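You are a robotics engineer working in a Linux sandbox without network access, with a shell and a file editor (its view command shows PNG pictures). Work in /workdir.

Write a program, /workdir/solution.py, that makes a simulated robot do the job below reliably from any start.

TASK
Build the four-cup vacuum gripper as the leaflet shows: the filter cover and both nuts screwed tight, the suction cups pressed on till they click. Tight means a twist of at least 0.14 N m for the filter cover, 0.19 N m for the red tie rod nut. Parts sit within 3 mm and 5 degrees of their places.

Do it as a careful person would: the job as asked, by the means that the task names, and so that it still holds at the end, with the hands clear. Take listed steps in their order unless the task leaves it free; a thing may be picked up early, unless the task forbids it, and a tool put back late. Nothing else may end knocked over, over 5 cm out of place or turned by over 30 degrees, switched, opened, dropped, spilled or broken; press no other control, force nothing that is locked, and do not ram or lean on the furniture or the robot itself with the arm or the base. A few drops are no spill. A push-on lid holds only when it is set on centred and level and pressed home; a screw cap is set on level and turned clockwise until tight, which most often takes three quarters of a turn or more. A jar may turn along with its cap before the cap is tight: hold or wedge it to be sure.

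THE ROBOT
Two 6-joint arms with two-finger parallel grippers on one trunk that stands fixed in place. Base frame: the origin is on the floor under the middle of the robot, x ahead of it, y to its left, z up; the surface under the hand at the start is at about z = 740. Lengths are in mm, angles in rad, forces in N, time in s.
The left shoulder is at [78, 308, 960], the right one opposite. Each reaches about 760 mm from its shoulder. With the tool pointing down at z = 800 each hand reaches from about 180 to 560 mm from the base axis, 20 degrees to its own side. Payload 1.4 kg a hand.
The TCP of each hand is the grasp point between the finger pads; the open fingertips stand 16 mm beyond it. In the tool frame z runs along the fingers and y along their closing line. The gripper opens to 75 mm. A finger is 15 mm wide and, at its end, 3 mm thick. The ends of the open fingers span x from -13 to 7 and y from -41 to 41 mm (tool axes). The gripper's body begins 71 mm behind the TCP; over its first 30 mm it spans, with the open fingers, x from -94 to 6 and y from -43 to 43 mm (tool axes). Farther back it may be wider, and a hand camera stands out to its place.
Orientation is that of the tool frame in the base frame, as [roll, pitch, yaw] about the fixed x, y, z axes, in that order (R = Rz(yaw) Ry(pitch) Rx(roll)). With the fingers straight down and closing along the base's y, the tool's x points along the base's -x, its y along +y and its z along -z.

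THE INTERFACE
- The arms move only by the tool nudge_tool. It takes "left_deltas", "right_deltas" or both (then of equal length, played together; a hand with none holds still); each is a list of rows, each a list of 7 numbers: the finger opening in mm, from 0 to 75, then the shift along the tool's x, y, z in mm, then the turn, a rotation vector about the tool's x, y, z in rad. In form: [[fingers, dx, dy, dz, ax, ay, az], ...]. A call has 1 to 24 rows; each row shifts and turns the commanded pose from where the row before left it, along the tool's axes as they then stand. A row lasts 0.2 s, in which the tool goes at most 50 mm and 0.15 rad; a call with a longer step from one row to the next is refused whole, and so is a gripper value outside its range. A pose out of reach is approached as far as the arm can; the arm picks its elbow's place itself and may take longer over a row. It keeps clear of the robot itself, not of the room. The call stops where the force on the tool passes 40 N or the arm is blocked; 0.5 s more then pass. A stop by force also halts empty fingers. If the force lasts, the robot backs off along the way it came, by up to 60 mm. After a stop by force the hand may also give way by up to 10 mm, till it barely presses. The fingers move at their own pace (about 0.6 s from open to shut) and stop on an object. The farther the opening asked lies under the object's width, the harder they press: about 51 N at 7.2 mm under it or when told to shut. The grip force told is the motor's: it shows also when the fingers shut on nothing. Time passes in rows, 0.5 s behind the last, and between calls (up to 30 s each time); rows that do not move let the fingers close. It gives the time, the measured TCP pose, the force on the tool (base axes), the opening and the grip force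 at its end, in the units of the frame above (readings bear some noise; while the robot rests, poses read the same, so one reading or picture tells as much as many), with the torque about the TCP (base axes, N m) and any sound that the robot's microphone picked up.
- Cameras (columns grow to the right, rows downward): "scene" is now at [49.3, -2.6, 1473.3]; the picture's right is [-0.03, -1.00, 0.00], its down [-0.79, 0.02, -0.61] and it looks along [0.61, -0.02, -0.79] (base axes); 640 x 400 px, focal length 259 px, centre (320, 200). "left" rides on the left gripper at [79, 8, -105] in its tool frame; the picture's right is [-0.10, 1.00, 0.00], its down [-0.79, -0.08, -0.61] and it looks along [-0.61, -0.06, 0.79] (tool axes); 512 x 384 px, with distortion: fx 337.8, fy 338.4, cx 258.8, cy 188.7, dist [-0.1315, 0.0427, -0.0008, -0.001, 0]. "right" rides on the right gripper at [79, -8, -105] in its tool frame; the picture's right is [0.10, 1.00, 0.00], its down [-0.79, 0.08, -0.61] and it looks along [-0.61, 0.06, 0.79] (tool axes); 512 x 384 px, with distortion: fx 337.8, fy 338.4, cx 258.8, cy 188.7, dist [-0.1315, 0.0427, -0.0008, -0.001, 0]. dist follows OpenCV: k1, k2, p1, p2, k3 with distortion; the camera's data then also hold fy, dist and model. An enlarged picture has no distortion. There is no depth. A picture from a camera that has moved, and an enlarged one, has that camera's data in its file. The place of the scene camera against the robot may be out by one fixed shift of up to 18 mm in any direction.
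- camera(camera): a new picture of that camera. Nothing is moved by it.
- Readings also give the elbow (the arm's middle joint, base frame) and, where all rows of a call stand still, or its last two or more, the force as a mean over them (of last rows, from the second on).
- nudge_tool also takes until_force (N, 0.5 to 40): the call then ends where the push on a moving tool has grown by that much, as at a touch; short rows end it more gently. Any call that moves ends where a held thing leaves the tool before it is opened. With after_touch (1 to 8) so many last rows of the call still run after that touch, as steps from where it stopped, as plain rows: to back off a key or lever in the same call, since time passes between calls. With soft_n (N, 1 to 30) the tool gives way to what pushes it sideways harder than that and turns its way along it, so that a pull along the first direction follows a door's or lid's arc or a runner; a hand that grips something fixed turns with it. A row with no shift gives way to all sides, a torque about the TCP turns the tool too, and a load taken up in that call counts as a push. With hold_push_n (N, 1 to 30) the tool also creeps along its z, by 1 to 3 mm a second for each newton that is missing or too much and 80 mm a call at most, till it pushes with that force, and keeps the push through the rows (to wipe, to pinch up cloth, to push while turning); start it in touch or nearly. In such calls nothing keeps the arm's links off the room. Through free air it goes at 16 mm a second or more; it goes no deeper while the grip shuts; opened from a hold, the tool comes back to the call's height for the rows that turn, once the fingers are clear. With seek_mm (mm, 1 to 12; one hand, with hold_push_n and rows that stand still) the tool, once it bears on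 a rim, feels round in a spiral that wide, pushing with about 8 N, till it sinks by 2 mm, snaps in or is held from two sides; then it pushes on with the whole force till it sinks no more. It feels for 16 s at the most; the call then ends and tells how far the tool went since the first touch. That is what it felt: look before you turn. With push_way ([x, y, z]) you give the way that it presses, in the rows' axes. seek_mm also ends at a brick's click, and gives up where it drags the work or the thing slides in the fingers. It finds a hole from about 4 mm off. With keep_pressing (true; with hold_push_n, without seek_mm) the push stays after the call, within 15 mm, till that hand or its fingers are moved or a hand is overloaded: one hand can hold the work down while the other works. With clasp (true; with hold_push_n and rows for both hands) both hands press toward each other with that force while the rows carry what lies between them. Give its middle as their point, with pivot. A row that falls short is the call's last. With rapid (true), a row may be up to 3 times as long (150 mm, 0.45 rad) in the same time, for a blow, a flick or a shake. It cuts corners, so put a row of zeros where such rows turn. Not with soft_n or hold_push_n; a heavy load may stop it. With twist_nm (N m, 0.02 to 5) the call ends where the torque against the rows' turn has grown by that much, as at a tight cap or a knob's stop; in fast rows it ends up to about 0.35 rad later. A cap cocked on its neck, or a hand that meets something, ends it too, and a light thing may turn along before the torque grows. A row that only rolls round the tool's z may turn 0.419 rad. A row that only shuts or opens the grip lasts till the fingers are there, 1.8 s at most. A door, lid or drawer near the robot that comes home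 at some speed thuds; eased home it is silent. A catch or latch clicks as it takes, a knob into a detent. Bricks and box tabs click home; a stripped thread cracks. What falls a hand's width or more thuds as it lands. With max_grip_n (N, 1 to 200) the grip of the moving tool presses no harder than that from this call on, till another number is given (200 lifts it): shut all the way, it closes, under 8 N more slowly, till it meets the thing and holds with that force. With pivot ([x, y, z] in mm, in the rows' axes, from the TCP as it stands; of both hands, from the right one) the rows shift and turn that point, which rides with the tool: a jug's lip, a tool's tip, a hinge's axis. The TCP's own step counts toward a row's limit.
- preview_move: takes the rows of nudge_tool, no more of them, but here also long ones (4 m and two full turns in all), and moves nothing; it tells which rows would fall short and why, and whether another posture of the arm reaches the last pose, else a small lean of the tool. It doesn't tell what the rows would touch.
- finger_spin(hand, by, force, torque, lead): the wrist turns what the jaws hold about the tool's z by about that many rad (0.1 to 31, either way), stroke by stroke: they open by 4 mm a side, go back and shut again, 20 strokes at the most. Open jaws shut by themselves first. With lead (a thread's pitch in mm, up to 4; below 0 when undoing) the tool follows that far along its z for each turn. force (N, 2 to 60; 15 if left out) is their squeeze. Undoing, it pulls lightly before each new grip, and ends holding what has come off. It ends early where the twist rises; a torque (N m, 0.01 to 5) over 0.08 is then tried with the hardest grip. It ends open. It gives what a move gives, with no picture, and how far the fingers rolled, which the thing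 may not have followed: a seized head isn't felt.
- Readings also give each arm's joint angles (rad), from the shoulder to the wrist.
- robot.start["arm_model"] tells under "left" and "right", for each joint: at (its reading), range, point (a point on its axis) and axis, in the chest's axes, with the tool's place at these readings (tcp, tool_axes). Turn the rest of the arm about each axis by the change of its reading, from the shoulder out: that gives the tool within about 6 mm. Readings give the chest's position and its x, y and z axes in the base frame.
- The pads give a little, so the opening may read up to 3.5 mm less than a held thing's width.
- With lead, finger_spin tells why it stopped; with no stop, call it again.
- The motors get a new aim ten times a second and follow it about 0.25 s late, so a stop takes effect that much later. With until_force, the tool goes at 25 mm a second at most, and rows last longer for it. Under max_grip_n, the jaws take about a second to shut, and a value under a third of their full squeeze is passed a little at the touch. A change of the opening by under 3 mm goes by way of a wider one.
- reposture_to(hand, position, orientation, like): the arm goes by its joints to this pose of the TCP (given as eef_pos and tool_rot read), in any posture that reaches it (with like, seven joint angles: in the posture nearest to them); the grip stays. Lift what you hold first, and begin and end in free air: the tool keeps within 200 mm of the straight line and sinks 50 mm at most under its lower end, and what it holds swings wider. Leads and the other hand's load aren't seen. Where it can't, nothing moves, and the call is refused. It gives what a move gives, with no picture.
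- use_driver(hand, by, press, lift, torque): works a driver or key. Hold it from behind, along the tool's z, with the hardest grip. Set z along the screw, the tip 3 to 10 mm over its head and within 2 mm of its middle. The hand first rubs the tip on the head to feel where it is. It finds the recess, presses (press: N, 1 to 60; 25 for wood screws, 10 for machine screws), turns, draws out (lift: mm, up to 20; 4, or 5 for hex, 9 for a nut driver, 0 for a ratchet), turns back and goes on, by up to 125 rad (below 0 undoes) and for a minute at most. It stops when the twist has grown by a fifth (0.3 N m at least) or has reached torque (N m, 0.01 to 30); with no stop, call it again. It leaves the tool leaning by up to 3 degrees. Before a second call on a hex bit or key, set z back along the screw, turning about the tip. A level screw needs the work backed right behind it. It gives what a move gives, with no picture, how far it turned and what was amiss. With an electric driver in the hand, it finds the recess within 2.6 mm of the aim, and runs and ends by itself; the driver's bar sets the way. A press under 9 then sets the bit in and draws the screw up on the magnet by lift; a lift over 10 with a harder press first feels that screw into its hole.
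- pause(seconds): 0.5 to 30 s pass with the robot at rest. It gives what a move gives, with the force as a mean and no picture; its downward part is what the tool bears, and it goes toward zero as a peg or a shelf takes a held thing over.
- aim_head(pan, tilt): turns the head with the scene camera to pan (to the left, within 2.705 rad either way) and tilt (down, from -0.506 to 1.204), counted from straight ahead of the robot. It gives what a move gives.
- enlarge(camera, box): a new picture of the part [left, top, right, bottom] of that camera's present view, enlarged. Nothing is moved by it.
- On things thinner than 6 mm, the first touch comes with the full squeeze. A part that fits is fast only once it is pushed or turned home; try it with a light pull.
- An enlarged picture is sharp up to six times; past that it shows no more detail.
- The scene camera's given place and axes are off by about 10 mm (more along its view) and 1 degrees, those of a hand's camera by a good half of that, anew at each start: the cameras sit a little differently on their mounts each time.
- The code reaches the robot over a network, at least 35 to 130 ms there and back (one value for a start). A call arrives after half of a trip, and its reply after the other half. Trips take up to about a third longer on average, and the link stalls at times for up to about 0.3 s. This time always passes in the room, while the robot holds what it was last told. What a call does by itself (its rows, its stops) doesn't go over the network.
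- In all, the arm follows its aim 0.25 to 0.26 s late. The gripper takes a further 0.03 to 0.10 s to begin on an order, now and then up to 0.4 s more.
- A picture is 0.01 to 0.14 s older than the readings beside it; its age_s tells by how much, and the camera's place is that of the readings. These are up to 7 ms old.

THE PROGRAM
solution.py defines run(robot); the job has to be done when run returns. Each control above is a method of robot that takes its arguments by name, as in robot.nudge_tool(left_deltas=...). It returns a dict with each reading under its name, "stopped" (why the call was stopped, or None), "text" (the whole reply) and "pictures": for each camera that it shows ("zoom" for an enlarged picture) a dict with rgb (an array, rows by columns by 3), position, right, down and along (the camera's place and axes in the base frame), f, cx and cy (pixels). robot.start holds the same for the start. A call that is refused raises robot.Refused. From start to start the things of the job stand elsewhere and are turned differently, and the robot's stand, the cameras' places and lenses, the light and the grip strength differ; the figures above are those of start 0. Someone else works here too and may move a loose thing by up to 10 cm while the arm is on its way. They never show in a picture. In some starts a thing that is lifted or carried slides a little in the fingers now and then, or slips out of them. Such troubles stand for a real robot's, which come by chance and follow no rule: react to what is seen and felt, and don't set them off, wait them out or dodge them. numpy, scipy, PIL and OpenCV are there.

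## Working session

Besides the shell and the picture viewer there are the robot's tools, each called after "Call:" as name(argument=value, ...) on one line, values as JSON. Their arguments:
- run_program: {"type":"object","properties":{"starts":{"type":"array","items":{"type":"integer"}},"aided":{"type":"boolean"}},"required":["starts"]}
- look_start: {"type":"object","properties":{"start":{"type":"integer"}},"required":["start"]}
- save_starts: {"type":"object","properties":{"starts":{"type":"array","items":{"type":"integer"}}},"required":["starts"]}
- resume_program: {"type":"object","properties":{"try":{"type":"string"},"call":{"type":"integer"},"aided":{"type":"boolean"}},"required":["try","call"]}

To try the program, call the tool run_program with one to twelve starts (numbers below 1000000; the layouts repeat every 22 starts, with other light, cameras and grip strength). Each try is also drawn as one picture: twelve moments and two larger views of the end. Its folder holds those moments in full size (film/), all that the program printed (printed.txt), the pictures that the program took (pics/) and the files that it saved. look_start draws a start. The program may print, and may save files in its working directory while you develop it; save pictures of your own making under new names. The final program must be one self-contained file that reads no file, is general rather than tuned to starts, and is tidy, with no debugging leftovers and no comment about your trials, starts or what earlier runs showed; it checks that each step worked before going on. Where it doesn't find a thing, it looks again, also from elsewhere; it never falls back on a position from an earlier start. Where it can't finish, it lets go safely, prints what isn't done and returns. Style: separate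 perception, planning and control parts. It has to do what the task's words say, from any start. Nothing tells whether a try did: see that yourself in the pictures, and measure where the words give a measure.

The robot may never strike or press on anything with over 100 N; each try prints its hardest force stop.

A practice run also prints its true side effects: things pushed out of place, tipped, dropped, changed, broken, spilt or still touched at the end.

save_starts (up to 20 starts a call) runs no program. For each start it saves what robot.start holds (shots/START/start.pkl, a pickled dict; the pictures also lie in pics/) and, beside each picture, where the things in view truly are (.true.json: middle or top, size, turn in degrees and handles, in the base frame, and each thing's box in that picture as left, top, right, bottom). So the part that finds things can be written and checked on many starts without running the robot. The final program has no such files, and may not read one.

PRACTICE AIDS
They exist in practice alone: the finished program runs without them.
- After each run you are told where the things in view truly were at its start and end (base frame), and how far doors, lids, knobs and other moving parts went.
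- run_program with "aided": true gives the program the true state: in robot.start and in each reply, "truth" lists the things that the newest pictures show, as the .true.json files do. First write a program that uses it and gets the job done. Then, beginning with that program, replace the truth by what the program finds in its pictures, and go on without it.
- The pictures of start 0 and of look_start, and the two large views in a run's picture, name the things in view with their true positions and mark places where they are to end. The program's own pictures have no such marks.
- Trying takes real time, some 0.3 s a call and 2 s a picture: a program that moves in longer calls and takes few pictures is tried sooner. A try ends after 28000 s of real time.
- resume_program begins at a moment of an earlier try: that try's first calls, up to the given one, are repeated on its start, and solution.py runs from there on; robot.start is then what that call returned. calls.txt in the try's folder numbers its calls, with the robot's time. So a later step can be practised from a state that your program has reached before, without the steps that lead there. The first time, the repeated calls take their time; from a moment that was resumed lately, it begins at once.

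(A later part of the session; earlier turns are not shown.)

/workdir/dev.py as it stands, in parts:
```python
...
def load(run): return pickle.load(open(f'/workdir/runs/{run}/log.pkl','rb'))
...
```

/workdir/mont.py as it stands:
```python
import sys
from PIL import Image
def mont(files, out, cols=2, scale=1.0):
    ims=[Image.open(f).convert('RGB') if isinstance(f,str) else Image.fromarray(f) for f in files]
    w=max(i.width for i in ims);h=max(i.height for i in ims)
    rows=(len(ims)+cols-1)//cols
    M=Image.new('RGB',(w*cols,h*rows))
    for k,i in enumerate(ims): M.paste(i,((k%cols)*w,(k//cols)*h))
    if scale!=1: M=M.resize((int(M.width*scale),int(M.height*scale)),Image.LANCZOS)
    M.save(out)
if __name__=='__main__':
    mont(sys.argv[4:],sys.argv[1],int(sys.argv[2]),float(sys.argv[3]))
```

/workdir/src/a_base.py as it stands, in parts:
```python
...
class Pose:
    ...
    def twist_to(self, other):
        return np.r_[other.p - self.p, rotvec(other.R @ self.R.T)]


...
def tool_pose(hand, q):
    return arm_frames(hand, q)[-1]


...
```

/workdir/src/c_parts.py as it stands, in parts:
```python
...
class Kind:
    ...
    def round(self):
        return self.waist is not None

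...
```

```bash
cd /workdir && grep -E "^\[(7[0-9]|8[0-6]|9[0-9]|10[0-9]|11[0-9]) " runs/014_start5/moves.txt | cut -c1-170; ./py - <<'EOF'
from dev import *
D=pickle.load(open('runs/015_start5/fr.pkl','rb'))
for rec_ in D:
  q0=rec_[0][2]-rec_[0][1]; prev=rec_[30][0]; print()
  for c,q,j,F in rec_[30:]:
    t=tool_pose('right',q0+q).twist_to(tool_pose('right',q0+c)); m=tool_pose('right',q0+prev).twist_to(tool_pose('right',q0+c)); prev=c
    print('move',m[:3].round(),'lag',t[:3].round(1))
EOF
```

```text
[70 126.3] nudge r 24  p [433.5, -141.9, 859.2] F [1.6, 0.6, 0.8] T [-0.07, 0.0, 0.0] w 40.7 0.0 
[71 129.3] nudge r 12  p [427.8, -8.0, 827.4] F [0.3, 0.8, -0.4] T [0.02, 0.01, -0.05] w 40.7 0.1 
[73 132.1] nudge r 7  p [427.9, -7.6, 795.3] F [0.3, 1.1, 0.6] T [-0.03, -0.01, -0.01] w 40.7 0.0 
[74 133.9] nudge r 6  p [428.4, -8.2, 795.8] F [0.1, 0.2, 0.9] T [-0.02, -0.05, -0.03] w 40.7 0.0 
[75 135.8] nudge r 6  p [428.1, -7.6, 796.7] F [-0.3, -0.6, 0.1] T [0.0, 0.0, 0.01] w 40.7 0.1 
[76 136.8] nudge r 2  p [430.6, -6.0, 793.8] F [0.7, 1.5, 0.4] T [-0.02, 0.0, -0.01] w 40.7 0.0 
[77 138.6] nudge r 6  p [427.9, -6.0, 787.4] F [-0.2, 0.8, 1.1] T [0.0, 0.01, 0.0] w 40.7 0.1 
[78 139.6] nudge r 1 {'max_grip_n': 60.0} p [427.4, -6.5, 787.3] F [-1.33, -1.24, 0.8] T [0.2, -0.17, -0.01] w 23.4 49.6 
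[79 141.2] nudge r 5  p [428.5, -8.1, 819.5] F [-0.2, -1.1, -7.6] T [0.01, -0.05, -0.04] w 23.4 49.7 
[81 144.2] nudge r 10  p [390.9, 54.2, 812.5] F [0.2, 0.0, -6.2] T [0.02, -0.02, 0.02] w 23.4 49.7 
[82 146.0] nudge r 6  p [390.6, 51.9, 796.7] F [-0.4, 0.4, -6.7] T [0.03, -0.02, -0.03] w 23.4 49.9 
[83 147.4] nudge r 4  p [391.3, 52.3, 790.2] F [-0.5, 0.1, -6.3] T [0.01, 0.04, -0.03] w 23.4 49.8 
[84 148.2] nudge r 1  p [389.9, 52.4, 788.5] F [0.2, -0.6, -0.3] T [-0.16, 0.21, 0.01] w 23.4 49.5 
[85 149.2] nudge r 1  p [388.4, 50.1, 788.3] F [-0.34, -0.01, 0.46] T [0.01, 0.03, -0.02] w 41.4 0.1 
[86 150.6] nudge r 4  p [388.1, 47.7, 823.0] F [-1.0, -0.7, -0.4] T [0.05, -0.01, -0.03] w 41.4 0.0 
[90 161.9] nudge l 17  p [287.2, 41.1, 811.3] F [0.5, -0.6, 0.1] T [0.0, 0.01, 0.01] w 33.1 0.1 
[92 164.2] nudge l 7  p [289.3, 39.1, 788.3] F [-0.4, 0.3, 0.1] T [-0.03, 0.01, 0.01] w 33.1 0.2 
[93 166.0] nudge l 6  p [288.1, 41.2, 786.9] F [-0.9, 0.0, 0.6] T [-0.03, -0.03, 0.01] w 33.1 0.1 
[94 167.8] nudge l 6  p [289.2, 40.0, 788.2] F [0.9, 0.0, 0.6] T [-0.01, 0.0, -0.01] w 33.1 0.1 
[95 169.0] nudge l 3  p [290.4, 38.4, 775.5] F [0.1, 0.5, -0.3] T [0.01, 0.02, -0.02] w 33.1 0.0 
[96 170.8] nudge l 6  p [288.2, 40.1, 771.0] F [-0.6, -0.3, 0.3] T [0.0, 0.0, -0.03] w 33.1 0.1 
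[97 172.6] nudge l 1 {'max_grip_n': 20.0} p [288.0, 39.9, 770.9] F [-0.05, 0.15, 0.1] T [0.04, -0.02, 0.01] w 15.8 19.0 
[98 174.2] nudge l 5  p [286.9, 41.2, 807.0] F [0.0, 0.8, 0.1] T [-0.05, -0.03, -0.03] w 15.8 19.5 
[100 176.7] nudge l 8  p [395.6, 38.0, 842.3] F [-1.2, -0.2, -0.5] T [0.01, -0.05, 0.0] w 15.8 18.4 
[103 179.1] nudge l 7  p [393.5, 39.7, 821.9] F [-1.0, 0.8, 0.5] T [-0.01, 0.0, 0.02] w 15.8 18.8 
[104 180.9] nudge l 6  p [393.7, 39.4, 821.7] F [-1.0, 0.1, -0.1] T [-0.02, -0.01, -0.03] w 15.8 19.4 
[105 182.7] nudge l 6  p [393.6, 39.4, 821.1] F [-0.5, 0.3, 0.9] T [0.02, -0.01, -0.01] w 15.8 19.2 
[108 185.0] nudge l 6  p [393.4, 38.8, 808.7] F [-0.4, -0.5, 0.8] T [0.0, 0.01, 0.01] w 15.8 19.6 
[109 186.8] nudge l 6  p [392.8, 38.8, 807.1] F [-0.6, 1.3, 0.4] T [-0.01, -0.01, -0.01] w 15.8 19.5 
[110 188.6] nudge l 6  p [392.2, 38.6, 806.4] F [-1.3, 0.7, -0.4] T [-0.01, 0.02, 0.0] w 15.8 19.0 
[113 190.8] nudge l 6  p [393.1, 39.4, 806.6] F [0.5, -0.2, -1.0] T [-0.01, 0.02, -0.03] w 15.8 19.2 
[114 192.6] nudge l 6  p [392.7, 38.5, 806.5] F [0.3, -0.8, -0.2] T [0.03, 0.01, 0.04] w 15.8 19.2 
[115 194.4] nudge l 6  p [393.2, 38.4, 807.9] F [-0.6, 0.2, -0.5] T [-0.02, 0.02, -0.02] w 15.8 18.7 
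[116 196.4] nudge l 7  p [394.8, 37.4, 803.8] F [1.8, -0.2, 7.9] T [0.07, -0.05, 0.01] w 15.8 19.1 
[117 197.2] nudge l 1  p [392.7, 38.4, 804.5] F [-2.4, 1.3, 1.0] T [-0.06, 0.03, 0.02] w 15.8 19.4 
[118 198.6] nudge l 1  p [393.6, 38.3, 804.7] F [-1.03, 0.78, 0.02] T [0.0, 0.03, 0.01] w 32.8 0.1 
[119 200.0] nudge l 4  p [393.3, 39.0, 840.9] F [1.6, -0.2, -1.0] T [-0.01, 0.01, -0.01] w 32.8 0.1 

move [0. 0. 0.] lag [-0.9  0.6 -3.3]
move [7. 3. 4.] lag [ 0.1 -0.  -3.3]
move [ 5. 13.  9.] lag [-0.   1.7  0.7]
move [  3. -11.  -8.] lag [ 0.1 -0.7 -4.8]
move [ 2. -7.  9.] lag [ 0.7 -0.5  0.2]
move [-20.  23. -12.] lag [-0.5  0.5 -5.5]
move [  9. -21.  20.] lag [-0.4 -0.4  0.8]
move [ 23.  -2. -12.] lag [ 0.5  0.9 -3.6]
move [-25.   5.   3.] lag [-0.8  1.8  0.5]
move [  4. -11. -15.] lag [-1.2 -0.4 -3.3]
move [ 5. -7. 21.] lag [-0.6  0.2  1.1]
move [3. 7. 6.] lag [-1.1  1.5 -0.7]
move [-13.  -2. -23.] lag [-0.7  0.1 -1.9]
move [ 4. 29.  9.] lag [0.3 1.4 1.4]
move [ -1. -10. -16.] lag [ 0.3 -1.7 -3.7]
move [0. 0. 0.] lag [-0.3 -1.  -3.6]

move [0. 0. 0.] lag [ 1.9 -0.8  2.3]
move [11. -3.  7.] lag [ 1.6 -2.9  2.9]
move [ 9.  9. 17.] lag [2.5 0.3 7.4]
move [ -2. -13. -11.] lag [ 1.8 -2.5  1.1]
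move [-3. -8.  9.] lag [ 2.9 -3.4  7.6]
move [ -5.  34. -12.] lag [ 1.7 -0.3  1.9]
move [ -2. -24.  17.] lag [ 2.5 -1.4  7.2]
move [ 17. -17.  -6.] lag [ 2.1 -1.6  1.4]
move [-19.  21.  -3.] lag [2.6 0.5 6.4]
move [ -3. -13. -18.] lag [ 0.7 -1.6  1.2]
move [ 1. -8. 22.] lag [ 1.9 -2.2  5.6]
move [8. 4. 9.] lag [2.7 1.1 7.3]
move [-14.   6. -29.] lag [-0.4 -1.  -0.2]
move [20. 25. 20.] lag [ 4.8 -0.2  8.9]
move [ -8.  -8. -21.] lag [ 0.6 -3.1 -0.8]
move [0. 0. 0.] lag [ 0.6 -3.2 -0.9]
```

```bash
cd /workdir && wc -l src/*.py exp/*.py && cat src/a_base.py src/c_parts.py
```

```text
   184 src/a_base.py
   176 src/b_solids.py
   175 src/c_parts.py
   215 src/d_view.py
   386 src/e_find.py
   113 src/f_calibrate.py
    99 src/g_world.py
   326 src/h_plan.py
   164 src/i_control.py
   228 src/j_job.py
    73 exp/common.py
    13 exp/e1.py
    37 exp/e2.py
    37 exp/e3.py
    17 exp/e4.py
    18 exp/e5.py
    29 exp/e6.py
    55 exp/e7.py
    35 exp/e8.py
    63 exp/hooks.py
  2443 total
"""Builds the four-cup vacuum gripper of the leaflet with two arms and three cameras."""
import functools
import itertools
import math

import cv2
import numpy as np
from scipy.optimize import least_squares
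from scipy.spatial import ConvexHull
from scipy.spatial.transform import Rotation

# ======================================================================================
# Geometry helpers
# ======================================================================================

UP = np.array([0.0, 0.0, 1.0])
RAD = math.pi / 180


def vec(*values):
    return np.array(values, float)


def unit(v):
    return np.asarray(v, float) / max(np.linalg.norm(v), 1e-12)


def norm(v):
    return float(np.linalg.norm(v))


def wrap(angle):
    return (angle + math.pi) % (2 * math.pi) - math.pi


def rot(rotvec):
    return cv2.Rodrigues(np.asarray(rotvec, float).reshape(3, 1))[0]


def rotvec(matrix):
    return Rotation.from_matrix(matrix).as_rotvec()


def rot_z(angle):
    c, s = math.cos(angle), math.sin(angle)
    return np.array([[c, -s, 0], [s, c, 0], [0, 0, 1.0]])


def rot_y(angle):
    c, s = math.cos(angle), math.sin(angle)
    return np.array([[c, 0, s], [0, 1.0, 0], [-s, 0, c]])


def rot_x(angle):
    c, s = math.cos(angle), math.sin(angle)
    return np.array([[1.0, 0, 0], [0, c, -s], [0, s, c]])


def angle_between(a, b):
    return math.atan2(norm(np.cross(a, b)), float(np.dot(a, b)))


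def turn_onto(a, b):
    """The smallest rotation that takes direction a to direction b."""
    axis = np.cross(a, b)
    if norm(axis) < 1e-9:
        axis = np.cross(a, vec(1, 0.01, 0.02))
    return rot(unit(axis) * angle_between(a, b))


def heading(angle):
    return vec(math.cos(angle), math.sin(angle), 0)


def azimuth(v):
    return math.atan2(v[1], v[0])


class Pose:
    """A rigid transform: rotation matrix R and position p."""

    def __init__(self, R=None, p=None):
        self.R = np.eye(3) if R is None else np.array(R, float)
        self.p = np.zeros(3) if p is None else np.array(p, float)

    def __mul__(self, other):
        return Pose(self.R @ other.R, self.R @ other.p + self.p)

    def __call__(self, points):
        return np.asarray(points, float) @ self.R.T + self.p

    @property
    def axis(self):
        return self.R[:, 2]

    @property
    def yaw(self):
        return azimuth(self.R[:, 0])

    def inv(self):
        return Pose(self.R.T, -self.R.T @ self.p)

    def shifted(self, shift):
        return Pose(self.R, self.p + shift)

    def nudged(self, twist):
        """Shifted by twist[:3] and turned about its own origin by twist[3:], in the outer axes."""
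        return Pose(rot(twist[3:]) @ self.R, self.p + twist[:3])

    def turned_about(self, R, point):
        return Pose(R @ self.R, R @ (self.p - point) + point)

    def twist_to(self, other):
        return np.r_[other.p - self.p, rotvec(other.R @ self.R.T)]


def tool_axes(direction, lean):
    """Tool orientation with a level closing line: the fingers point down, leaning by `lean`
    toward the azimuth `direction`, and the camera sits on the side opposite to `direction`."""
    return rot_z(direction) @ rot_y(-lean) @ np.diag([-1.0, 1.0, -1.0])


# ======================================================================================
# Arm kinematics
# ======================================================================================

SIDE = {'left': 1.0, 'right': -1.0}
SHOULDER_X, SHOULDER_Y, SHOULDER_Z, SHOULDER_OUT = 60.0, 300.0, 960.0, 20.0
UPPER_ARM, FOREARM, WRIST_DROP = 264.0, (245.0, 60.0), 74.0
TOOL_OFFSET, TOOL_LENGTH = 44.0, 166.3
JOINT_LOW = vec(-1.3, -1.2, 0.45, -1.535, 0.2, -2.059)
JOINT_HIGH = vec(1.7, 2.0, 2.9, 1.535, 2.94, 2.059)
JOINT_STIFFNESS = vec(80, 80, 80, 10, 10, 10)


def shoulder(hand):
    return vec(SHOULDER_X, SIDE[hand] * SHOULDER_Y, SHOULDER_Z)


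def arm_frames(hand, q):
    """The frames behind the six joints, and the tool pose last."""
    s = SIDE[hand]
    steps = [Pose(rot_z(-s * q[0]), shoulder(hand)),
             Pose(rot_y(q[1]), (SHOULDER_OUT, 0, 0)),
             Pose(rot_y(q[2] - math.pi / 2), (0, 0, UPPER_ARM)),
             Pose(rot_y(q[3] - math.pi / 2), (FOREARM[0], 0, FOREARM[1])),
             Pose(rot_x(s * (q[4] - math.pi / 2)), (0, 0, -WRIST_DROP)),
             Pose(rot_z(s * q[5])),
             Pose(np.diag([-1.0, 1.0, -1.0]), (-TOOL_OFFSET, 0, -TOOL_LENGTH))]
    return list(itertools.accumulate(steps, lambda a, b: a * b))


def tool_pose(hand, q):
    return arm_frames(hand, q)[-1]


def joints_for(hand, R, p):
    """Elbow-up joint angles for one tool pose or a stack of them, whatever their limits; NaN where the arm is too short."""
    s = SIDE[hand]
    wrist = R @ (-TOOL_OFFSET, 0, -TOOL_LENGTH) + p - shoulder(hand)
    swing = np.arctan2(wrist[..., 1], wrist[..., 0])
    cos, sin = np.cos(swing)[..., None], np.sin(swing)[..., None]
    ahead, aside = cos * R[..., 0, :] + sin * R[..., 1, :], cos * R[..., 1, :] - sin * R[..., 0, :]
    pitch = np.arctan2(-ahead[..., 2], -R[..., 2, 2])
    side_tilt, roll = np.arcsin(np.clip(aside[..., 2], -1, 1)), np.arctan2(-aside[..., 0], aside[..., 1])
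    x = np.hypot(wrist[..., 0], wrist[..., 1]) - SHOULDER_OUT + WRIST_DROP * np.sin(pitch)
    z = wrist[..., 2] + WRIST_DROP * np.cos(pitch)
    span, forearm = np.hypot(x, z), math.hypot(*FOREARM)
    span = np.where((span > 100) & (span < UPPER_ARM + forearm), span, np.nan)
    upper = np.arctan2(x, z) - np.arccos((UPPER_ARM ** 2 + span ** 2 - forearm ** 2) / (2 * UPPER_ARM * span))
    lower = math.atan2(FOREARM[1], FOREARM[0]) - np.arctan2(z - UPPER_ARM * np.cos(upper), x - UPPER_ARM * np.sin(upper))
    return np.stack([-s * swing, upper, lower - upper + math.pi / 2, wrap(pitch - lower + math.pi / 2),
                     s * side_tilt + math.pi / 2, s * roll], axis=-1)


def joint_slack(q):
    """How far the joint that is nearest to a limit is from it; negative beyond the limits or out of reach."""
    return np.nan_to_num(np.minimum(q - JOINT_LOW, JOINT_HIGH - q).min(-1), nan=-1.0)


def giving(hand, q, force):
    """How far the soft joints give way under a force at the TCP."""
    jacobian = np.array([tool_pose(hand, q + 1e-3 * step).p - tool_pose(hand, q).p for step in np.eye(6)])
    return jacobian @ force / JOINT_STIFFNESS


# ======================================================================================
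# The kit: its parts, its two boards, the places of the leaflet, and the robot's hand
# ======================================================================================

TABLE_Z = 740.0
ROD_X, ROD_TOP, STATIONS = 80.0, 112.0, (-40.0, 40.0, -120.0, 120.0)
BOARD_SIZE, BOARD_TOP = vec(280, 240), 8.0


class Kind:
    """A sort of thing; a round one has its foot at the origin and its axis along z.

    grip         (z, width) of the place where it is held; low_grip is the same for one that stands on its head
    grip_play    how far above that place the fingers may hold it
    free_fall    how far above its seat it may be let go
    waist        (z, height above the ground, tilt) of the point that it rests about when it lies on its side
    steadiness   how far it may be tilted and still settle upright
    torque       the twist that it is screwed on with, if it has a thread
    squeeze      the force that it is held with
    weight       in N, where it bends the arm
    """

    def __init__(self, name, shape, material, grip=None, waist=None, reversible=False, low_grip=None,
                 grip_play=3.5, free_fall=3.5, steadiness=12, torque=0.0, squeeze=20.0, weight=0.0):
        self.name, self.shape, self.material, self.waist, self.reversible = name, shape, material, waist, reversible
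        self.grip, self.low_grip, self.grip_play, self.free_fall = grip, low_grip or grip, grip_play, free_fall
        self.steadiness, self.topple_cost, self.torque = steadiness * RAD, 0.5 * (steadiness < 5), torque
        self.squeeze, self.weight = squeeze, weight
        self.height = float(shape.extremes[:, 2].max())

    @property
    def round(self):
        return self.waist is not None

    def upright(self, spot, yaw=0.0):
        return Pose(rot_z(yaw), spot)

    def inverted(self, spot):
        return Pose(rot_y(math.pi), spot + self.height * UP)

    def lying(self, spot, yaw):
        z, height, tilt = self.waist
        R = rot_z(yaw) @ rot_y(tilt * RAD)
        return Pose(R, spot + height * UP - z * R[:, 2])


def flange_shape():
    corners = [(sx * 90 + 10 * math.cos(a), sy * 14 + 10 * math.sin(a))
               for k, (sx, sy) in enumerate(((1, 1), (-1, 1), (-1, -1), (1, -1)))
               for a in np.linspace(k, k + 1, 4) * math.pi / 2]
    shape = Shape().prism(corners, 0, 12, METAL, sharp=False).lathe([(52, 0), (52, 11.5), (0, 11.5)], METAL)
    shape.box(70, 38, 12, 28, BLUE)
    shape.lathe([(12, 28), (12, 35), (9.3, 35), (9.3, 28.1), (0, 28.1, HOLE)], BRASS, smooth=(3,))
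    for x in (-ROD_X, ROD_X):
        shape.lathe([(4, 12), (4, ROD_TOP - 1.2), (2.8, ROD_TOP), (0, ROD_TOP)], MIRROR, (x, 0), smooth=(1,))
    for at in itertools.product((-25, 25), (-35, 35)):
        shape.lathe([(3.5, 11.5), (2.1, 13.5), (0, 13.5)], HOLE, at, smooth=(1,))
    return shape


def carrier_shape():
    shape = Shape().box(270, 32, 0, 12, BLACK)
    for x in (-ROD_X, ROD_X):
        shape.lathe([(11, 12), (11, 36), (4.5, 36), (0, 36)], BLACK, (x, 0))
    for x in STATIONS:
        shape.lathe([(6.5, 12), (6.5, 18), (4.8, 18), (4.8, 12.1), (0, 12.1, HOLE)], BRASS, (x, 0), smooth=(3,))
    return shape


def keeper_shape():
    shape = Shape().box(270, 28, 0, 8, METAL)
    for x in (-ROD_X, ROD_X) + STATIONS:
        shape.bore(x, 6.5 if x in STATIONS else 4.5, 8)
    return shape


def board_shape(material, pegs, sockets=()):
    shape = Shape().box(*BOARD_SIZE, 0, BOARD_TOP, material)
    for x, y, radius, top in pegs:
        shape.lathe([(radius, BOARD_TOP), (radius, top), (0, top)], METAL, (x, y))
    for at in sockets:
        shape.lathe([(9.5, BOARD_TOP), (9.5, 26), (4.5, 26), (0, 26, HOLE)], METAL, at)
    return shape


def leaflet_shape():
    sheet = Pose(rot_y(25 * RAD))([(0, -212, 1), (0, 212, 1), (0, 212, 305), (0, -212, 305)])
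    shape = Shape().block(np.r_[sheet, sheet + (3, 0, -1)], PAPER)
    shape.lines += [(sheet[k - 1], sheet[k]) for k in range(4)]
    return shape


PEG_ROWS = (-87, -29, 29, 87)
BOARDS = [Kind('green board', board_shape(GREEN, [(100, -80, 3.3, 22), (40, -80, 3.3, 22), (-20, -80, 3.3, 18)]), GREEN),
          Kind('beige board', board_shape(BEIGE, [(35, y, 6, 13) for y in PEG_ROWS] + [(-30, y, 3, 14) for y in PEG_ROWS]
                                          + [(-92, y, 3.3, 18) for y in (-40, 40)], [(100, y) for y in PEG_ROWS]), BEIGE)]
LEAFLET = Kind('leaflet', leaflet_shape(), PAPER)
FLANGE = Kind('flange', flange_shape(), BLUE, (35, 24), steadiness=3, squeeze=60.0, weight=6.9)
CARRIER = Kind('carrier bar', carrier_shape(), BLACK, (7.5, 32), grip_play=5, free_fall=5, steadiness=3, squeeze=60.0, weight=1.5)
KEEPER = Kind('keeper bar', keeper_shape(), METAL, (6.5, 28), grip_play=5, free_fall=5, steadiness=3, squeeze=60.0, weight=0.8)
FILTER = Kind('filter element', Shape().lathe(
    [(0, 0, HOLE), (3.7, 0, HOLE), (7.5, 0), (7.5, 2), (8.1, 2), (8.1, 24), (7.5, 24), (7.5, 26), (3.7, 26), (0, 26, HOLE)],
    WHITE, smooth=(3, 4, 5, 6)), WHITE, (21, 16.2), (13, 8.2, 90), reversible=True)
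COVER = Kind('filter cover', Shape().lathe(
    [(0, 0), (12.4, 0, HOLE), (15, 0), (15, 2), (15.6, 2), (15.6, 19), (15, 19), (15, 20.5), (12.7, 23.5), (0, 23.5)],
    BRASS, smooth=(3, 4, 6, 7)), BRASS, (15, 31.2), (11, 15.6, 90), torque=0.3)
SPACER = Kind('spacer', Shape().lathe(
    [(0, 0), (4.5, 0, HOLE), (10.8, 0), (10.8, 44, MIRROR), (5.7, 44), (4.5, 42.8), (0, 42.8, HOLE)],
    METAL), METAL, (36, 21.6), (22, 10.8, 90), reversible=True, free_fall=20, steadiness=6)
SPRING = Kind('spring', Shape().lathe(
    [(7.1, 0.6), (8.7, 0.6), (8.7, 19.2), (7.1, 19.2), (7.1, 0.6)], WIRE, smooth=(0, 4)), WIRE, (13, 17.4), (10, 8.7, 90), reversible=True)
PLUNGER = Kind('plunger', Shape().lathe(
    [(0, 0), (2.8, 0, MIRROR), (4, 1.2, MIRROR), (4, 32, MIRROR), (10, 32), (10, 37), (6, 37), (6, 51.3), (4.8, 52.5),
     (3.5, 52.5), (3.5, 59.3), (2.3, 60.5), (0, 60.5)], BRASS), BRASS, (34.5, 20), (34.5, 10.2, 85), steadiness=3)
NUT = Kind('nut', Shape().lathe(
    [(0, 0), (4.3, 0, HOLE), (9.5, 0), (9.5, 3), (8, 3), (8, 18), (12.6, 18), (12.6, 31), (0, 31)], RED), RED, (23, 25.2), (19, 12.6, 85), torque=0.35)
CUP = Kind('suction cup', Shape().lathe(
    [(0, 0), (3.7, 0, HOLE), (8, 0), (8, 9), (13, 13.5), (8.5, 17.5), (16, 23), (16, 24), (0, 21)],
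    TEAL, smooth=(5,)), TEAL, (21, 32), (13.5, 12.3, 71), low_grip=(13.5, 26))


class Slot:
    """The place of one part in the frame of the flange, and the height from which on it is a close fit."""

    def __init__(self, kind, x, z, mouth):
        self.kind, self.at, self.depth = kind, vec(x, 0, z), mouth - z


STEPS = [[Slot(FILTER, 0, 22, 35)],
         [Slot(COVER, 0, 28, 35)],
         [Slot(SPACER, x, 12, ROD_TOP) for x in (-ROD_X, ROD_X)],
         [Slot(CARRIER, 0, 56, ROD_TOP)],
         [Slot(SPRING, x, 68, 74) for x in STATIONS],
         [Slot(PLUNGER, x, 56, 74) for x in STATIONS],
         [Slot(KEEPER, 0, 93, ROD_TOP)],
         [Slot(NUT, x, 100, ROD_TOP) for x in (-ROD_X, ROD_X)],
         [Slot(CUP, x, 107.5, 116.5) for x in STATIONS]]

# Sections through a finger, in the tool frame: z, near x, far x, thickness, and how far the inner
# face falls back at the near and at the far edge.
FINGER = [(16, 6, -6.7, 2.8, 0, 0), (-11, 6.1, -28.9, 7.6, 0, 0.7), (-44.5, 6.3, -60.6, 21.7, 2, 3.2),
          (-52, 7, -96, 27, 2.5, 4), (-72, 7, -96, 27, 2.5, 4)]


def nominal_mount(hand):
    s = SIDE[hand]
    axes = np.array([[-0.097 * s, 0.995, 0], [-0.787, -0.077 * s, -0.612], [-0.609, -0.06 * s, 0.791]])
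    return Pose(Rotation.from_matrix(axes.T).as_matrix(), (79, 8 * s, -105))


def finger_sections(opening, side, margin=0.0):
    return [[(x, side * (opening / 2 + y), z + margin)
             for x, y in ((near + margin, inner - margin), (near + margin, thick + margin),
                          (far - margin, thick + margin), (far - margin, back - margin))]
            for z, near, far, thick, inner, back in FINGER]


def finger_shape(opening, sections=3, margin=0.0):
    """Both fingers in the tool frame, with those of their edges that stand out in the hand's picture."""
    shape = Shape()
    for side in (-1, 1):
        corners = finger_sections(opening, side, margin)[:sections]
        for a, b in zip(corners, corners[1:]):
            shape.block(a + b, BLACK)
            shape.lines += [(a[1], b[1]), (a[3], b[3])]
        shape.lines += [(corners[0][0], corners[0][1]), (corners[0][0], corners[0][3])]
    return shape


def hand_shape(opening, margin):
    """All of the hand that hides things from its camera."""
    rack = list(itertools.product((-96, 7 + margin), (-70, 70), (-59 + margin, -90)))
    return finger_shape(opening, len(FINGER), margin).block(rack, BLACK)
```

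```bash
cd /workdir && cat src/i_control.py src/j_job.py
```

```text
# ======================================================================================
# Control: the robot's calls
# ======================================================================================

ROW_SHIFT, ROW_TURN, MOST_ROWS = 45.0, 0.14, 24
HAND_PICTURE, SCENE_PICTURE = vec(512, 384), vec(640, 400)


def picture_pose(picture):
    axes = np.c_[picture['right'], picture['down'], picture['along']]
    return Pose(Rotation.from_matrix(axes).as_matrix(), picture['position'])


class Rig:
    """The robot and its newest readings."""

    def __init__(self, robot):
        self.robot, self.reading = robot, robot.start

    def call(self, name, **arguments):
        try:
            reply = getattr(self.robot, name)(**arguments)
        except self.robot.Refused as refusal:
            raise Setback(f'the robot refused {name}: {refusal}')
        if 'left_eef_pos' in reply:
            self.reading = reply
        return reply

    def enlarge(self, camera, box):
        return self.call('enlarge', camera=camera, box=[float(edge) for edge in box])['pictures']['zoom']

    def scan_table(self):
        """The table in one picture, stitched from enlargements by the scene camera, and that camera's pose."""
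        whole = self.call('camera', camera='scene')['pictures']['scene']
        view = View(whole, picture_pose(whole))
        corners = view.project([(x, y, TABLE_Z + 10) for x in (185, 860) for y in (-660, 780)])
        low, high = np.maximum(corners.min(0), 0), np.minimum(corners.max(0), SCENE_PICTURE)
        tile = SCENE_PICTURE / 4
        counts = np.ceil((high - low - (20, 15)) / (tile - (20, 15))).astype(int)
        starts = [np.linspace(low[k], high[k] - tile[k], counts[k]).round() for k in range(2)]
        return stitch([self.enlarge('scene', (u, v, u + tile[0], v + tile[1])) for v in starts[1] for u in starts[0]]), view.pose


class Arm:
    """Moves one hand by its true pose, and looks through its camera."""

    def __init__(self, rig, hand):
        self.rig, self.hand, self.model = rig, hand, ArmModel(hand)
        self.lens = rig.reading['pictures'][hand]
        self.opening, self.balance, self.load = 75.0, np.ones(3), None
        outward = SIDE[hand] * 0.55
        self.parking = self.joints(Pose(tool_axes(outward, 0.55), shoulder(hand) + 290 * heading(outward) + 190 * UP))

    def read(self, name):
        return self.rig.reading[f'{self.hand}_{name}']

    @property
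    def read_pose(self):
        return Pose(Rotation.from_euler('xyz', self.read('tool_rot')).as_matrix(), self.read('eef_pos'))

    @property
    def q(self):
        pose = self.read_pose
        q = joints_for(self.hand, pose.R, pose.p)
        return np.delete(self.read('joint angles'), 2) if np.isnan(q).any() else q

    @property
    def pose(self):
        return self.model.tool(self.q)

    @property
    def width(self):
        return float(self.read('grip_width'))

    @property
    def parked(self):
        return np.abs(self.q - self.parking).max() < 0.1

    def rows(self, joint_path):
        poses = [tool_pose(self.hand, q) for q in [self.q] + list(joint_path)]
        steps = [a.inv() * b for a, b in zip(poses, poses[1:])]
        return [[float(value) for value in (self.opening, *step.p, *rotvec(step.R))] for step in steps]

    def send(self, rows, **options):
        """Plays rows till they end or the robot stops; gives the reason for the stop, or None."""
        for first in range(0, len(rows), MOST_ROWS):
            reply = self.rig.call('nudge_tool', **{self.hand + '_deltas': rows[first:first + MOST_ROWS]}, **options)
            if reply['stopped']:
                return reply['stopped']
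        return None

    def still(self, count=1, **options):
        return self.send([[float(self.opening)] + [0.0] * 6] * count, **options)

    def grip(self, opening, **options):
        self.opening = opening
        return self.still(**options)

    def joints(self, pose):
        q = self.model.joints(pose)
        if np.isnan(q).any():
            raise Setback('a pose is out of reach')
        return q

    def travel(self, corners, pace=1.0):
        """Goes through joint readings in straight lines of the joints."""
        path, last = [], self.q
        for corner in corners:
            twist = tool_pose(self.hand, last).twist_to(tool_pose(self.hand, corner))
            count = math.ceil(max(norm(twist[:3]) / ROW_SHIFT, norm(twist[3:]) / ROW_TURN, 0.01) / pace)
            while True:
                leg = list(np.linspace(last, corner, count + 1))
                poses = [tool_pose(self.hand, q) for q in leg]
                steps = np.array([a.twist_to(b) for a, b in zip(poses, poses[1:])])
                if np.all(np.linalg.norm(steps.reshape(-1, 2, 3), axis=2) <= pace * vec(ROW_SHIFT, ROW_TURN)):
                    break
                count += 1
            path, last = path + leg[1:], corner
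        return self.send(self.rows(path))

    def line(self, goal, step):
        start = self.pose
        twist = start.twist_to(goal)
        count = math.ceil(max(norm(twist[:3]) / step, norm(twist[3:]) / (step * 0.004), 0.01))
        return [start.nudged(twist * (k + 1) / count) for k in range(count)]

    def follow(self, poses, burden=0.0, **options):
        """Goes through some poses. It aims higher for a burden (N) that it takes on at the start."""
        path = [self.joints(pose) for pose in poses]
        return self.send(self.rows([q + giving(self.hand, q, burden * UP) for q in path]), **options)

    def move(self, goal, step=20.0, **options):
        """Goes to a pose in a straight line, by so many mm a row."""
        return self.follow(self.line(goal, step), **options)

    def settle(self, goal, tolerance, swing=4.0, tries=3):
        """Comes to rest at a pose. A dying wobble about it shakes off the friction of the joints."""
        wobble = swing * vec(0.6, 0.6, 0.5)
        for _ in range(tries):
            if norm(self.pose.p - goal.p) < tolerance and norm(self.pose.twist_to(goal)[3:]) < 0.01:
                break
            stopped = self.follow(self.line(goal, 20)[:-1] + [goal.shifted(wobble * k) for k in (1, -0.7, 0.45, -0.25, 0, 0)])
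            if stopped:
                return stopped
        return None

    def box_around(self, points, least):
        """The part of the camera's plain picture, at least so many pixels wide, that shows some points."""
        local = self.model.camera(self.q).inv()(points)
        flat = local[:, :2] / np.maximum(local[:, 2:], 20)
        square = np.minimum((flat ** 2).sum(1, keepdims=True), 1.2)
        k1, k2 = self.lens['dist'][:2]
        pixels = flat * (1 + k1 * square + k2 * square ** 2) * self.lens['f'] + (self.lens['cx'], self.lens['cy'])
        size = HAND_PICTURE * np.clip((np.ptp(pixels, axis=0) / HAND_PICTURE).max(), least / HAND_PICTURE[0], 1)
        low = np.clip((pixels.min(0) + pixels.max(0) - size) / 2, 0, HAND_PICTURE - size)
        return (*low, *(low + size))

    def look(self, points=None, least=128):
        """A view through the hand's camera, enlarged to the given points if there are any."""
        box = (0, 0, *HAND_PICTURE) if points is None else self.box_around(points, least)
        screens = [(hand_shape(self.width, 0.7), self.model.mount.inv())]
        return View(self.rig.enlarge(self.hand, box), self.model.camera(self.q), self.balance, screens)


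# ======================================================================================
# Control: getting ready, and handling the parts
# ======================================================================================

HOVER = 40.0


class Handler:
    """Looks at the table, and takes and leaves things with either arm."""

    def __init__(self, robot):
        self.rig, self.world = Rig(robot), World()
        self.arms = {hand: Arm(self.rig, hand) for hand in SIDE}
        self.models = {hand: arm.model for hand, arm in self.arms.items()}

    def planner(self, *without):
        return Planner(self.world, self.models, self.world.things(*without))

    def go(self, arm, q):
        """Brings an arm to some joint readings by a way that is clear, with the other arm out of that way."""
        for other in self.arms.values():
            if other is not arm and not other.parked:
                self.park(other)
        self.travel(arm, q)

    def travel(self, arm, q):
        load = arm.load.pose(box_surface(*arm.load.shape.box_corners[[0, -1]], 15)) if arm.load else NO_LOAD
        legs = self.planner().route(arm.hand, arm.q, q, max(arm.opening, arm.width), load)
        if legs is None:
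            raise Setback('no clear way for the arm was found')
        stopped = arm.travel([corner for leg in legs if leg for corner in leg + leg[-1:]], 0.7 if arm.load else 1.0)
        if stopped:
            raise Setback(f'the arm was stopped on its way: {stopped}')

    def park(self, arm):
        self.travel(arm, arm.parking)

    def survey(self):
        """Finds everything on the table anew."""
        for arm in self.arms.values():
            if self.world.table is None:
                arm.travel([arm.parking])
            elif not arm.parked:
                self.park(arm)
        self.rig.call('aim_head', pan=0.0, tilt=1.0)
        self.world.read(*self.rig.scan_table())

    def calibrate(self, arm):
        """Learns where a hand and its camera truly are, from views of the flange and the nearer board."""
        world = self.world
        board = min(world.boards, key=lambda board: norm(board.middle - shoulder(arm.hand)))
        points = [world.assembly.pose.p, (world.assembly.pose.p + board.pose.p) / 2, board.pose.p]
        arm.opening = 75.0
        for q in viewpoints(self.planner(), arm.hand, points[:1], 5).tolist() + viewpoints(self.planner(), arm.hand, points[1:], 5).tolist():
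            self.go(arm, np.array(q))
            if not arm.model.seat_weight.any():
                self.find_fingers(arm)
            self.take_bearing(arm)

    def find_fingers(self, arm):
        shots = []
        for opening in (20.0, 75.0):
            arm.grip(opening)
            shots.append((arm.look().picture, arm.width))
        seat, information, support = locate_fingers(shots[::-1], arm.model.mount)
        if support > 0.7:
            arm.model.learn_seat(seat, information)

    def take_bearing(self, arm):
        """Improves the model of an arm from what its camera sees now."""
        world, view = self.world, arm.look()
        if not arm.model.sightings:
            arm.balance = table_balance(view, TABLE_POINTS)
            view = View(view.picture, view.pose, arm.balance, view.screens)
        fit = locate_camera(view, world.bodies(world.leaflet), [world.leaflet.body], len(arm.model.sightings) < 5)
        if fit.support > 0.62:
            arm.model.learn(arm.q, view.pose, fit.information)
        return view, fit

    def sight(self, arm, thing):
        """A thing at the pose where the hand's camera finds it, close to where it was thought to be."""
        others = self.world.bodies(thing)
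        view = arm.look(thing.pose(thing.shape.box_corners), 256)
        evidence = Evidence(view, 2 ** max(1, round(math.log2(view.scale(thing.middle) / 0.9))), others)
        guess = thing.at(evidence.match(*thing.body, 15)[2])
        if thing.kind in (CARRIER, KEEPER):
            sighting = sight_bar(evidence, guess, others, self.world.boards, 1.5)
        else:
            sighting = Sighting(guess, evidence, others, 1.0, (16, 8, 6, 4, 3, 2, 2))
        shot(self, arm, view, [sighting.thing.body], others, 'sight')  #dev
        say('sight', thing.kind.name, round(sighting.fit.support, 2), round(float(sighting.share), 2), tw(thing.pose, sighting.thing.pose))  #dev
        if sighting.share < 0.22 or sighting.fit.support < 0.35:
            raise Lost(f'the {thing.kind.name} is not where it was')
        return self.world.replace(thing, sighting.thing)

    def take(self, thing, grip):
        """Picks a thing up with the grip that comes closest to the planned one."""
        arm, kind = self.arms[grip.hand], thing.kind
        arm.opening = grip.opening
        self.go(arm, arm.joints(grip.pose.shifted(HOVER * UP)))
        thing = self.sight(arm, thing)
        alike = [other for other in self.planner(thing).taking_grips(thing)
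                 if other.channel == grip.channel and abs(wrap(other.slant - grip.slant)) < 4 * RAD]
        grip = min(alike, key=lambda other: norm(other.pose.twist_to(grip.pose)[3:]), default=None)
        if grip is None or norm(arm.pose.twist_to(grip.pose)[3:]) > 0.3:
            raise Setback(f'the {kind.name} needs another grip')
        arm.opening = grip.opening
        top = thing.pose(thing.shape.extremes)[:, 2].max() if kind.round else 0.0
        arm.settle(grip.pose.shifted(max(10.0, top + 5 - grip.pose((0, 0, 16))[2]) * UP), 0.7)
        arm.move(grip.pose, 8)
        say('at grip', tw(arm.pose, grip.pose))  #dev
        if norm(arm.pose.p - grip.pose.p) > 1.0:
            arm.settle(grip.pose, 1.0, 2.0, 1)
            say('at grip', tw(arm.pose, grip.pose))  #dev
        arm.grip(0.0, max_grip_n=kind.squeeze)
        arm.load = pinched(grip.thing.at(arm.pose.inv() * grip.thing.pose))
        self.world.remove(thing)
        say('width', arm.width, grip_place(thing)[1])  #dev
        if abs(arm.width - grip_place(thing)[1]) > 4:
            self.let_go(arm, grip.opening)
            raise Lost(f'the fingers missed the {kind.name}')
        arm.move(arm.pose.shifted(HOVER * UP), 8, burden=kind.weight)
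        self.inspect(arm)
        return arm

    def inspect(self, arm, view=None, loose=True):
        """Finds how the load lies in the fingers."""
        load, tool = arm.load, arm.pose
        if arm.width < grip_place(load)[1] - 8:
            self.let_go(arm, 30.0)
            raise Lost(f'the {load.kind.name} has slipped out of the fingers')
        held = load.at(tool * load.pose)
        view = view or arm.look(held.pose(held.shape.box_corners), 170)
        prior = pose_prior((1.5, 0.5, 1.2), (0.02, 0.08, 0.02), tool.R)
        fit = fit_edges([view], [held.body], self.world.bodies(), (24, 16, 12, 8, 6, 4, 3, 2, 2)[0 if loose else 3:], prior, tool(PAD))
        arm.load = load.at(tool.inv() * fit.motion * held.pose)
        shot(self, arm, view, [(held.shape, tool * arm.load.pose)], [], 'load')  #dev
        pad = Pose(None, grip_place(load)[0] * UP)  #dev
        say('load', round(fit.support, 2), fit.count, tw(load.pose * pad, arm.load.pose * pad), 'at', (arm.load.pose * pad).p, arm.width)  #dev

    def let_go(self, arm, opening, rise=HOVER):
        arm.grip(min(75.0, opening))
        arm.load = None
        arm.move(arm.pose.shifted(rise * UP), 10)

    def lower(self, arm, goal, beyond, burden=0.0):
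        """Goes down to a pose and aims so much beyond it, then stops pressing. Gives how far it stayed above it."""
        aim = goal.shifted(-beyond * UP)
        arm.follow(arm.line(aim, 4) + [aim])
        reached = arm.pose
        say('lowered', tw(reached, goal), 'F', arm.read('wrist_force'))  #dev
        slack = aim.p[2] - reached.p[2]
        arm.follow([reached.shifted(-min(0.0, slack + 1.5) * UP)], burden=-burden)
        return float(reached.p[2] - goal.p[2])

    def put_down(self, arm, grip):
        """Leaves the load on the table, as near to the resting pose of the planned grip as the hand allows."""
        kind, planner, load = arm.load.kind, self.planner(), arm.load
        held = grip.pose * load.pose
        righting = rotvec(turn_onto(held.axis, grip.thing.pose.axis))
        for share in (1.0, 0.6, 0.3, 0.0):
            pose = Pose(rot(share * righting) @ grip.pose.R, grip.pose.p)
            rest = load.at(pose * load.pose)
            pose = pose.shifted((grip.thing.middle - rest.middle) * (1, 1, 0) + (TABLE_Z - rest.pose(load.shape.extremes)[:, 2].min()) * UP)
            q = arm.model.joints(pose)
            rise = -planner.relief.clearance(arm.hand, pose.R[None], pose.p[None], q[None], grip.opening, 0)[0] if joint_slack(q) > 0 else 99
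            if rise < 2.0:
                break
        say('put down', share, rise)  #dev
        pose = pose.shifted(max(0.0, rise - 1.5) * UP)
        self.go(arm, arm.joints(pose.shifted(20 * UP)))
        arm.settle(pose.shifted(8 * UP), 1.0)
        self.lower(arm, pose, 2.0 if rise < 1.5 else 0.0, kind.weight)
        rest = load.at(arm.pose * load.pose)
        self.let_go(arm, grip.opening)
        settled = Pose(turn_onto(rest.pose.axis, grip.thing.pose.axis) @ rest.pose.R, grip.thing.pose.p)
        return self.sight(arm, self.world.add(load.at(settled)))

    def find_assembly(self, arm, view):
        """The pose of the assembly as a view shows it; whatever is amiss with the model of the arm is part of it."""
        assembly = self.world.assembly
        others = self.world.bodies(assembly) + ([(arm.load.shape, arm.pose * arm.load.pose)] if arm.load else [])
        fit = fit_edges([view], [assembly.body], others, (16, 12, 8, 6, 4, 3, 2, 2), pose_prior((5, 5, 2.5), (0.02, 0.02, 0.05)))
        seen = fit.motion * assembly.pose
        shot(self, arm, view, [(assembly.shape, seen)], others, 'assembly')  #dev
        say('assembly', round(fit.support, 2), fit.count, tw(assembly.pose, seen))  #dev
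        self.world.replace(assembly, assembly.at(seen))
        return seen

    def aim(self, arm, slot, frame):
        """The tool pose that has the load in its place, turned no more than need be."""
        held = arm.pose * arm.load.pose
        if slot.kind.round:
            R = turn_onto(held.axis, frame.axis) @ held.R
        else:
            R = max((frame.R, frame.R @ rot_z(math.pi)), key=lambda R: R[:, 0] @ held.R[:, 0])
        return Pose(R, frame(slot.at)) * arm.load.pose.inv()

    def offer(self, arm, slot, grip):
        """Brings the load in line with its place, just above the mouth. Gives the tool pose that seats it."""
        self.go(arm, arm.joints(grip.pose.shifted((slot.depth + 32) * UP)))
        for height in (18.0, 3.5, 3.5):
            view = arm.look()
            frame = self.find_assembly(arm, view)
            self.inspect(arm, None if slot.kind.round else view, False)
            seated = self.aim(arm, slot, frame)
            goal = seated.shifted((slot.depth + height) * frame.axis)
            say('offer', height, tw(arm.pose, goal))  #dev
            arm.settle(goal, 0.35, 3.0)
            say('settled', tw(arm.pose, goal))  #dev
        return seated


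class Lost(Setback):
    """Something is not where it was thought to be."""


def pinched(load):
    """A load as the closing fingers leave it: midway between them and square to their pads."""
    point = load.pose(grip_place(load)[0] * UP)
    if load.kind in (CARRIER, KEEPER):
        across = load.pose.R[:, 1]
        turn = turn_onto(across, vec(0, math.copysign(1, across[1]), 0))
    else:
        turn = turn_onto(load.pose.axis, load.pose.axis * (1, 0, 1))
    return load.at(load.pose.turned_about(turn, point).shifted((0, -point[1], 0)))
```

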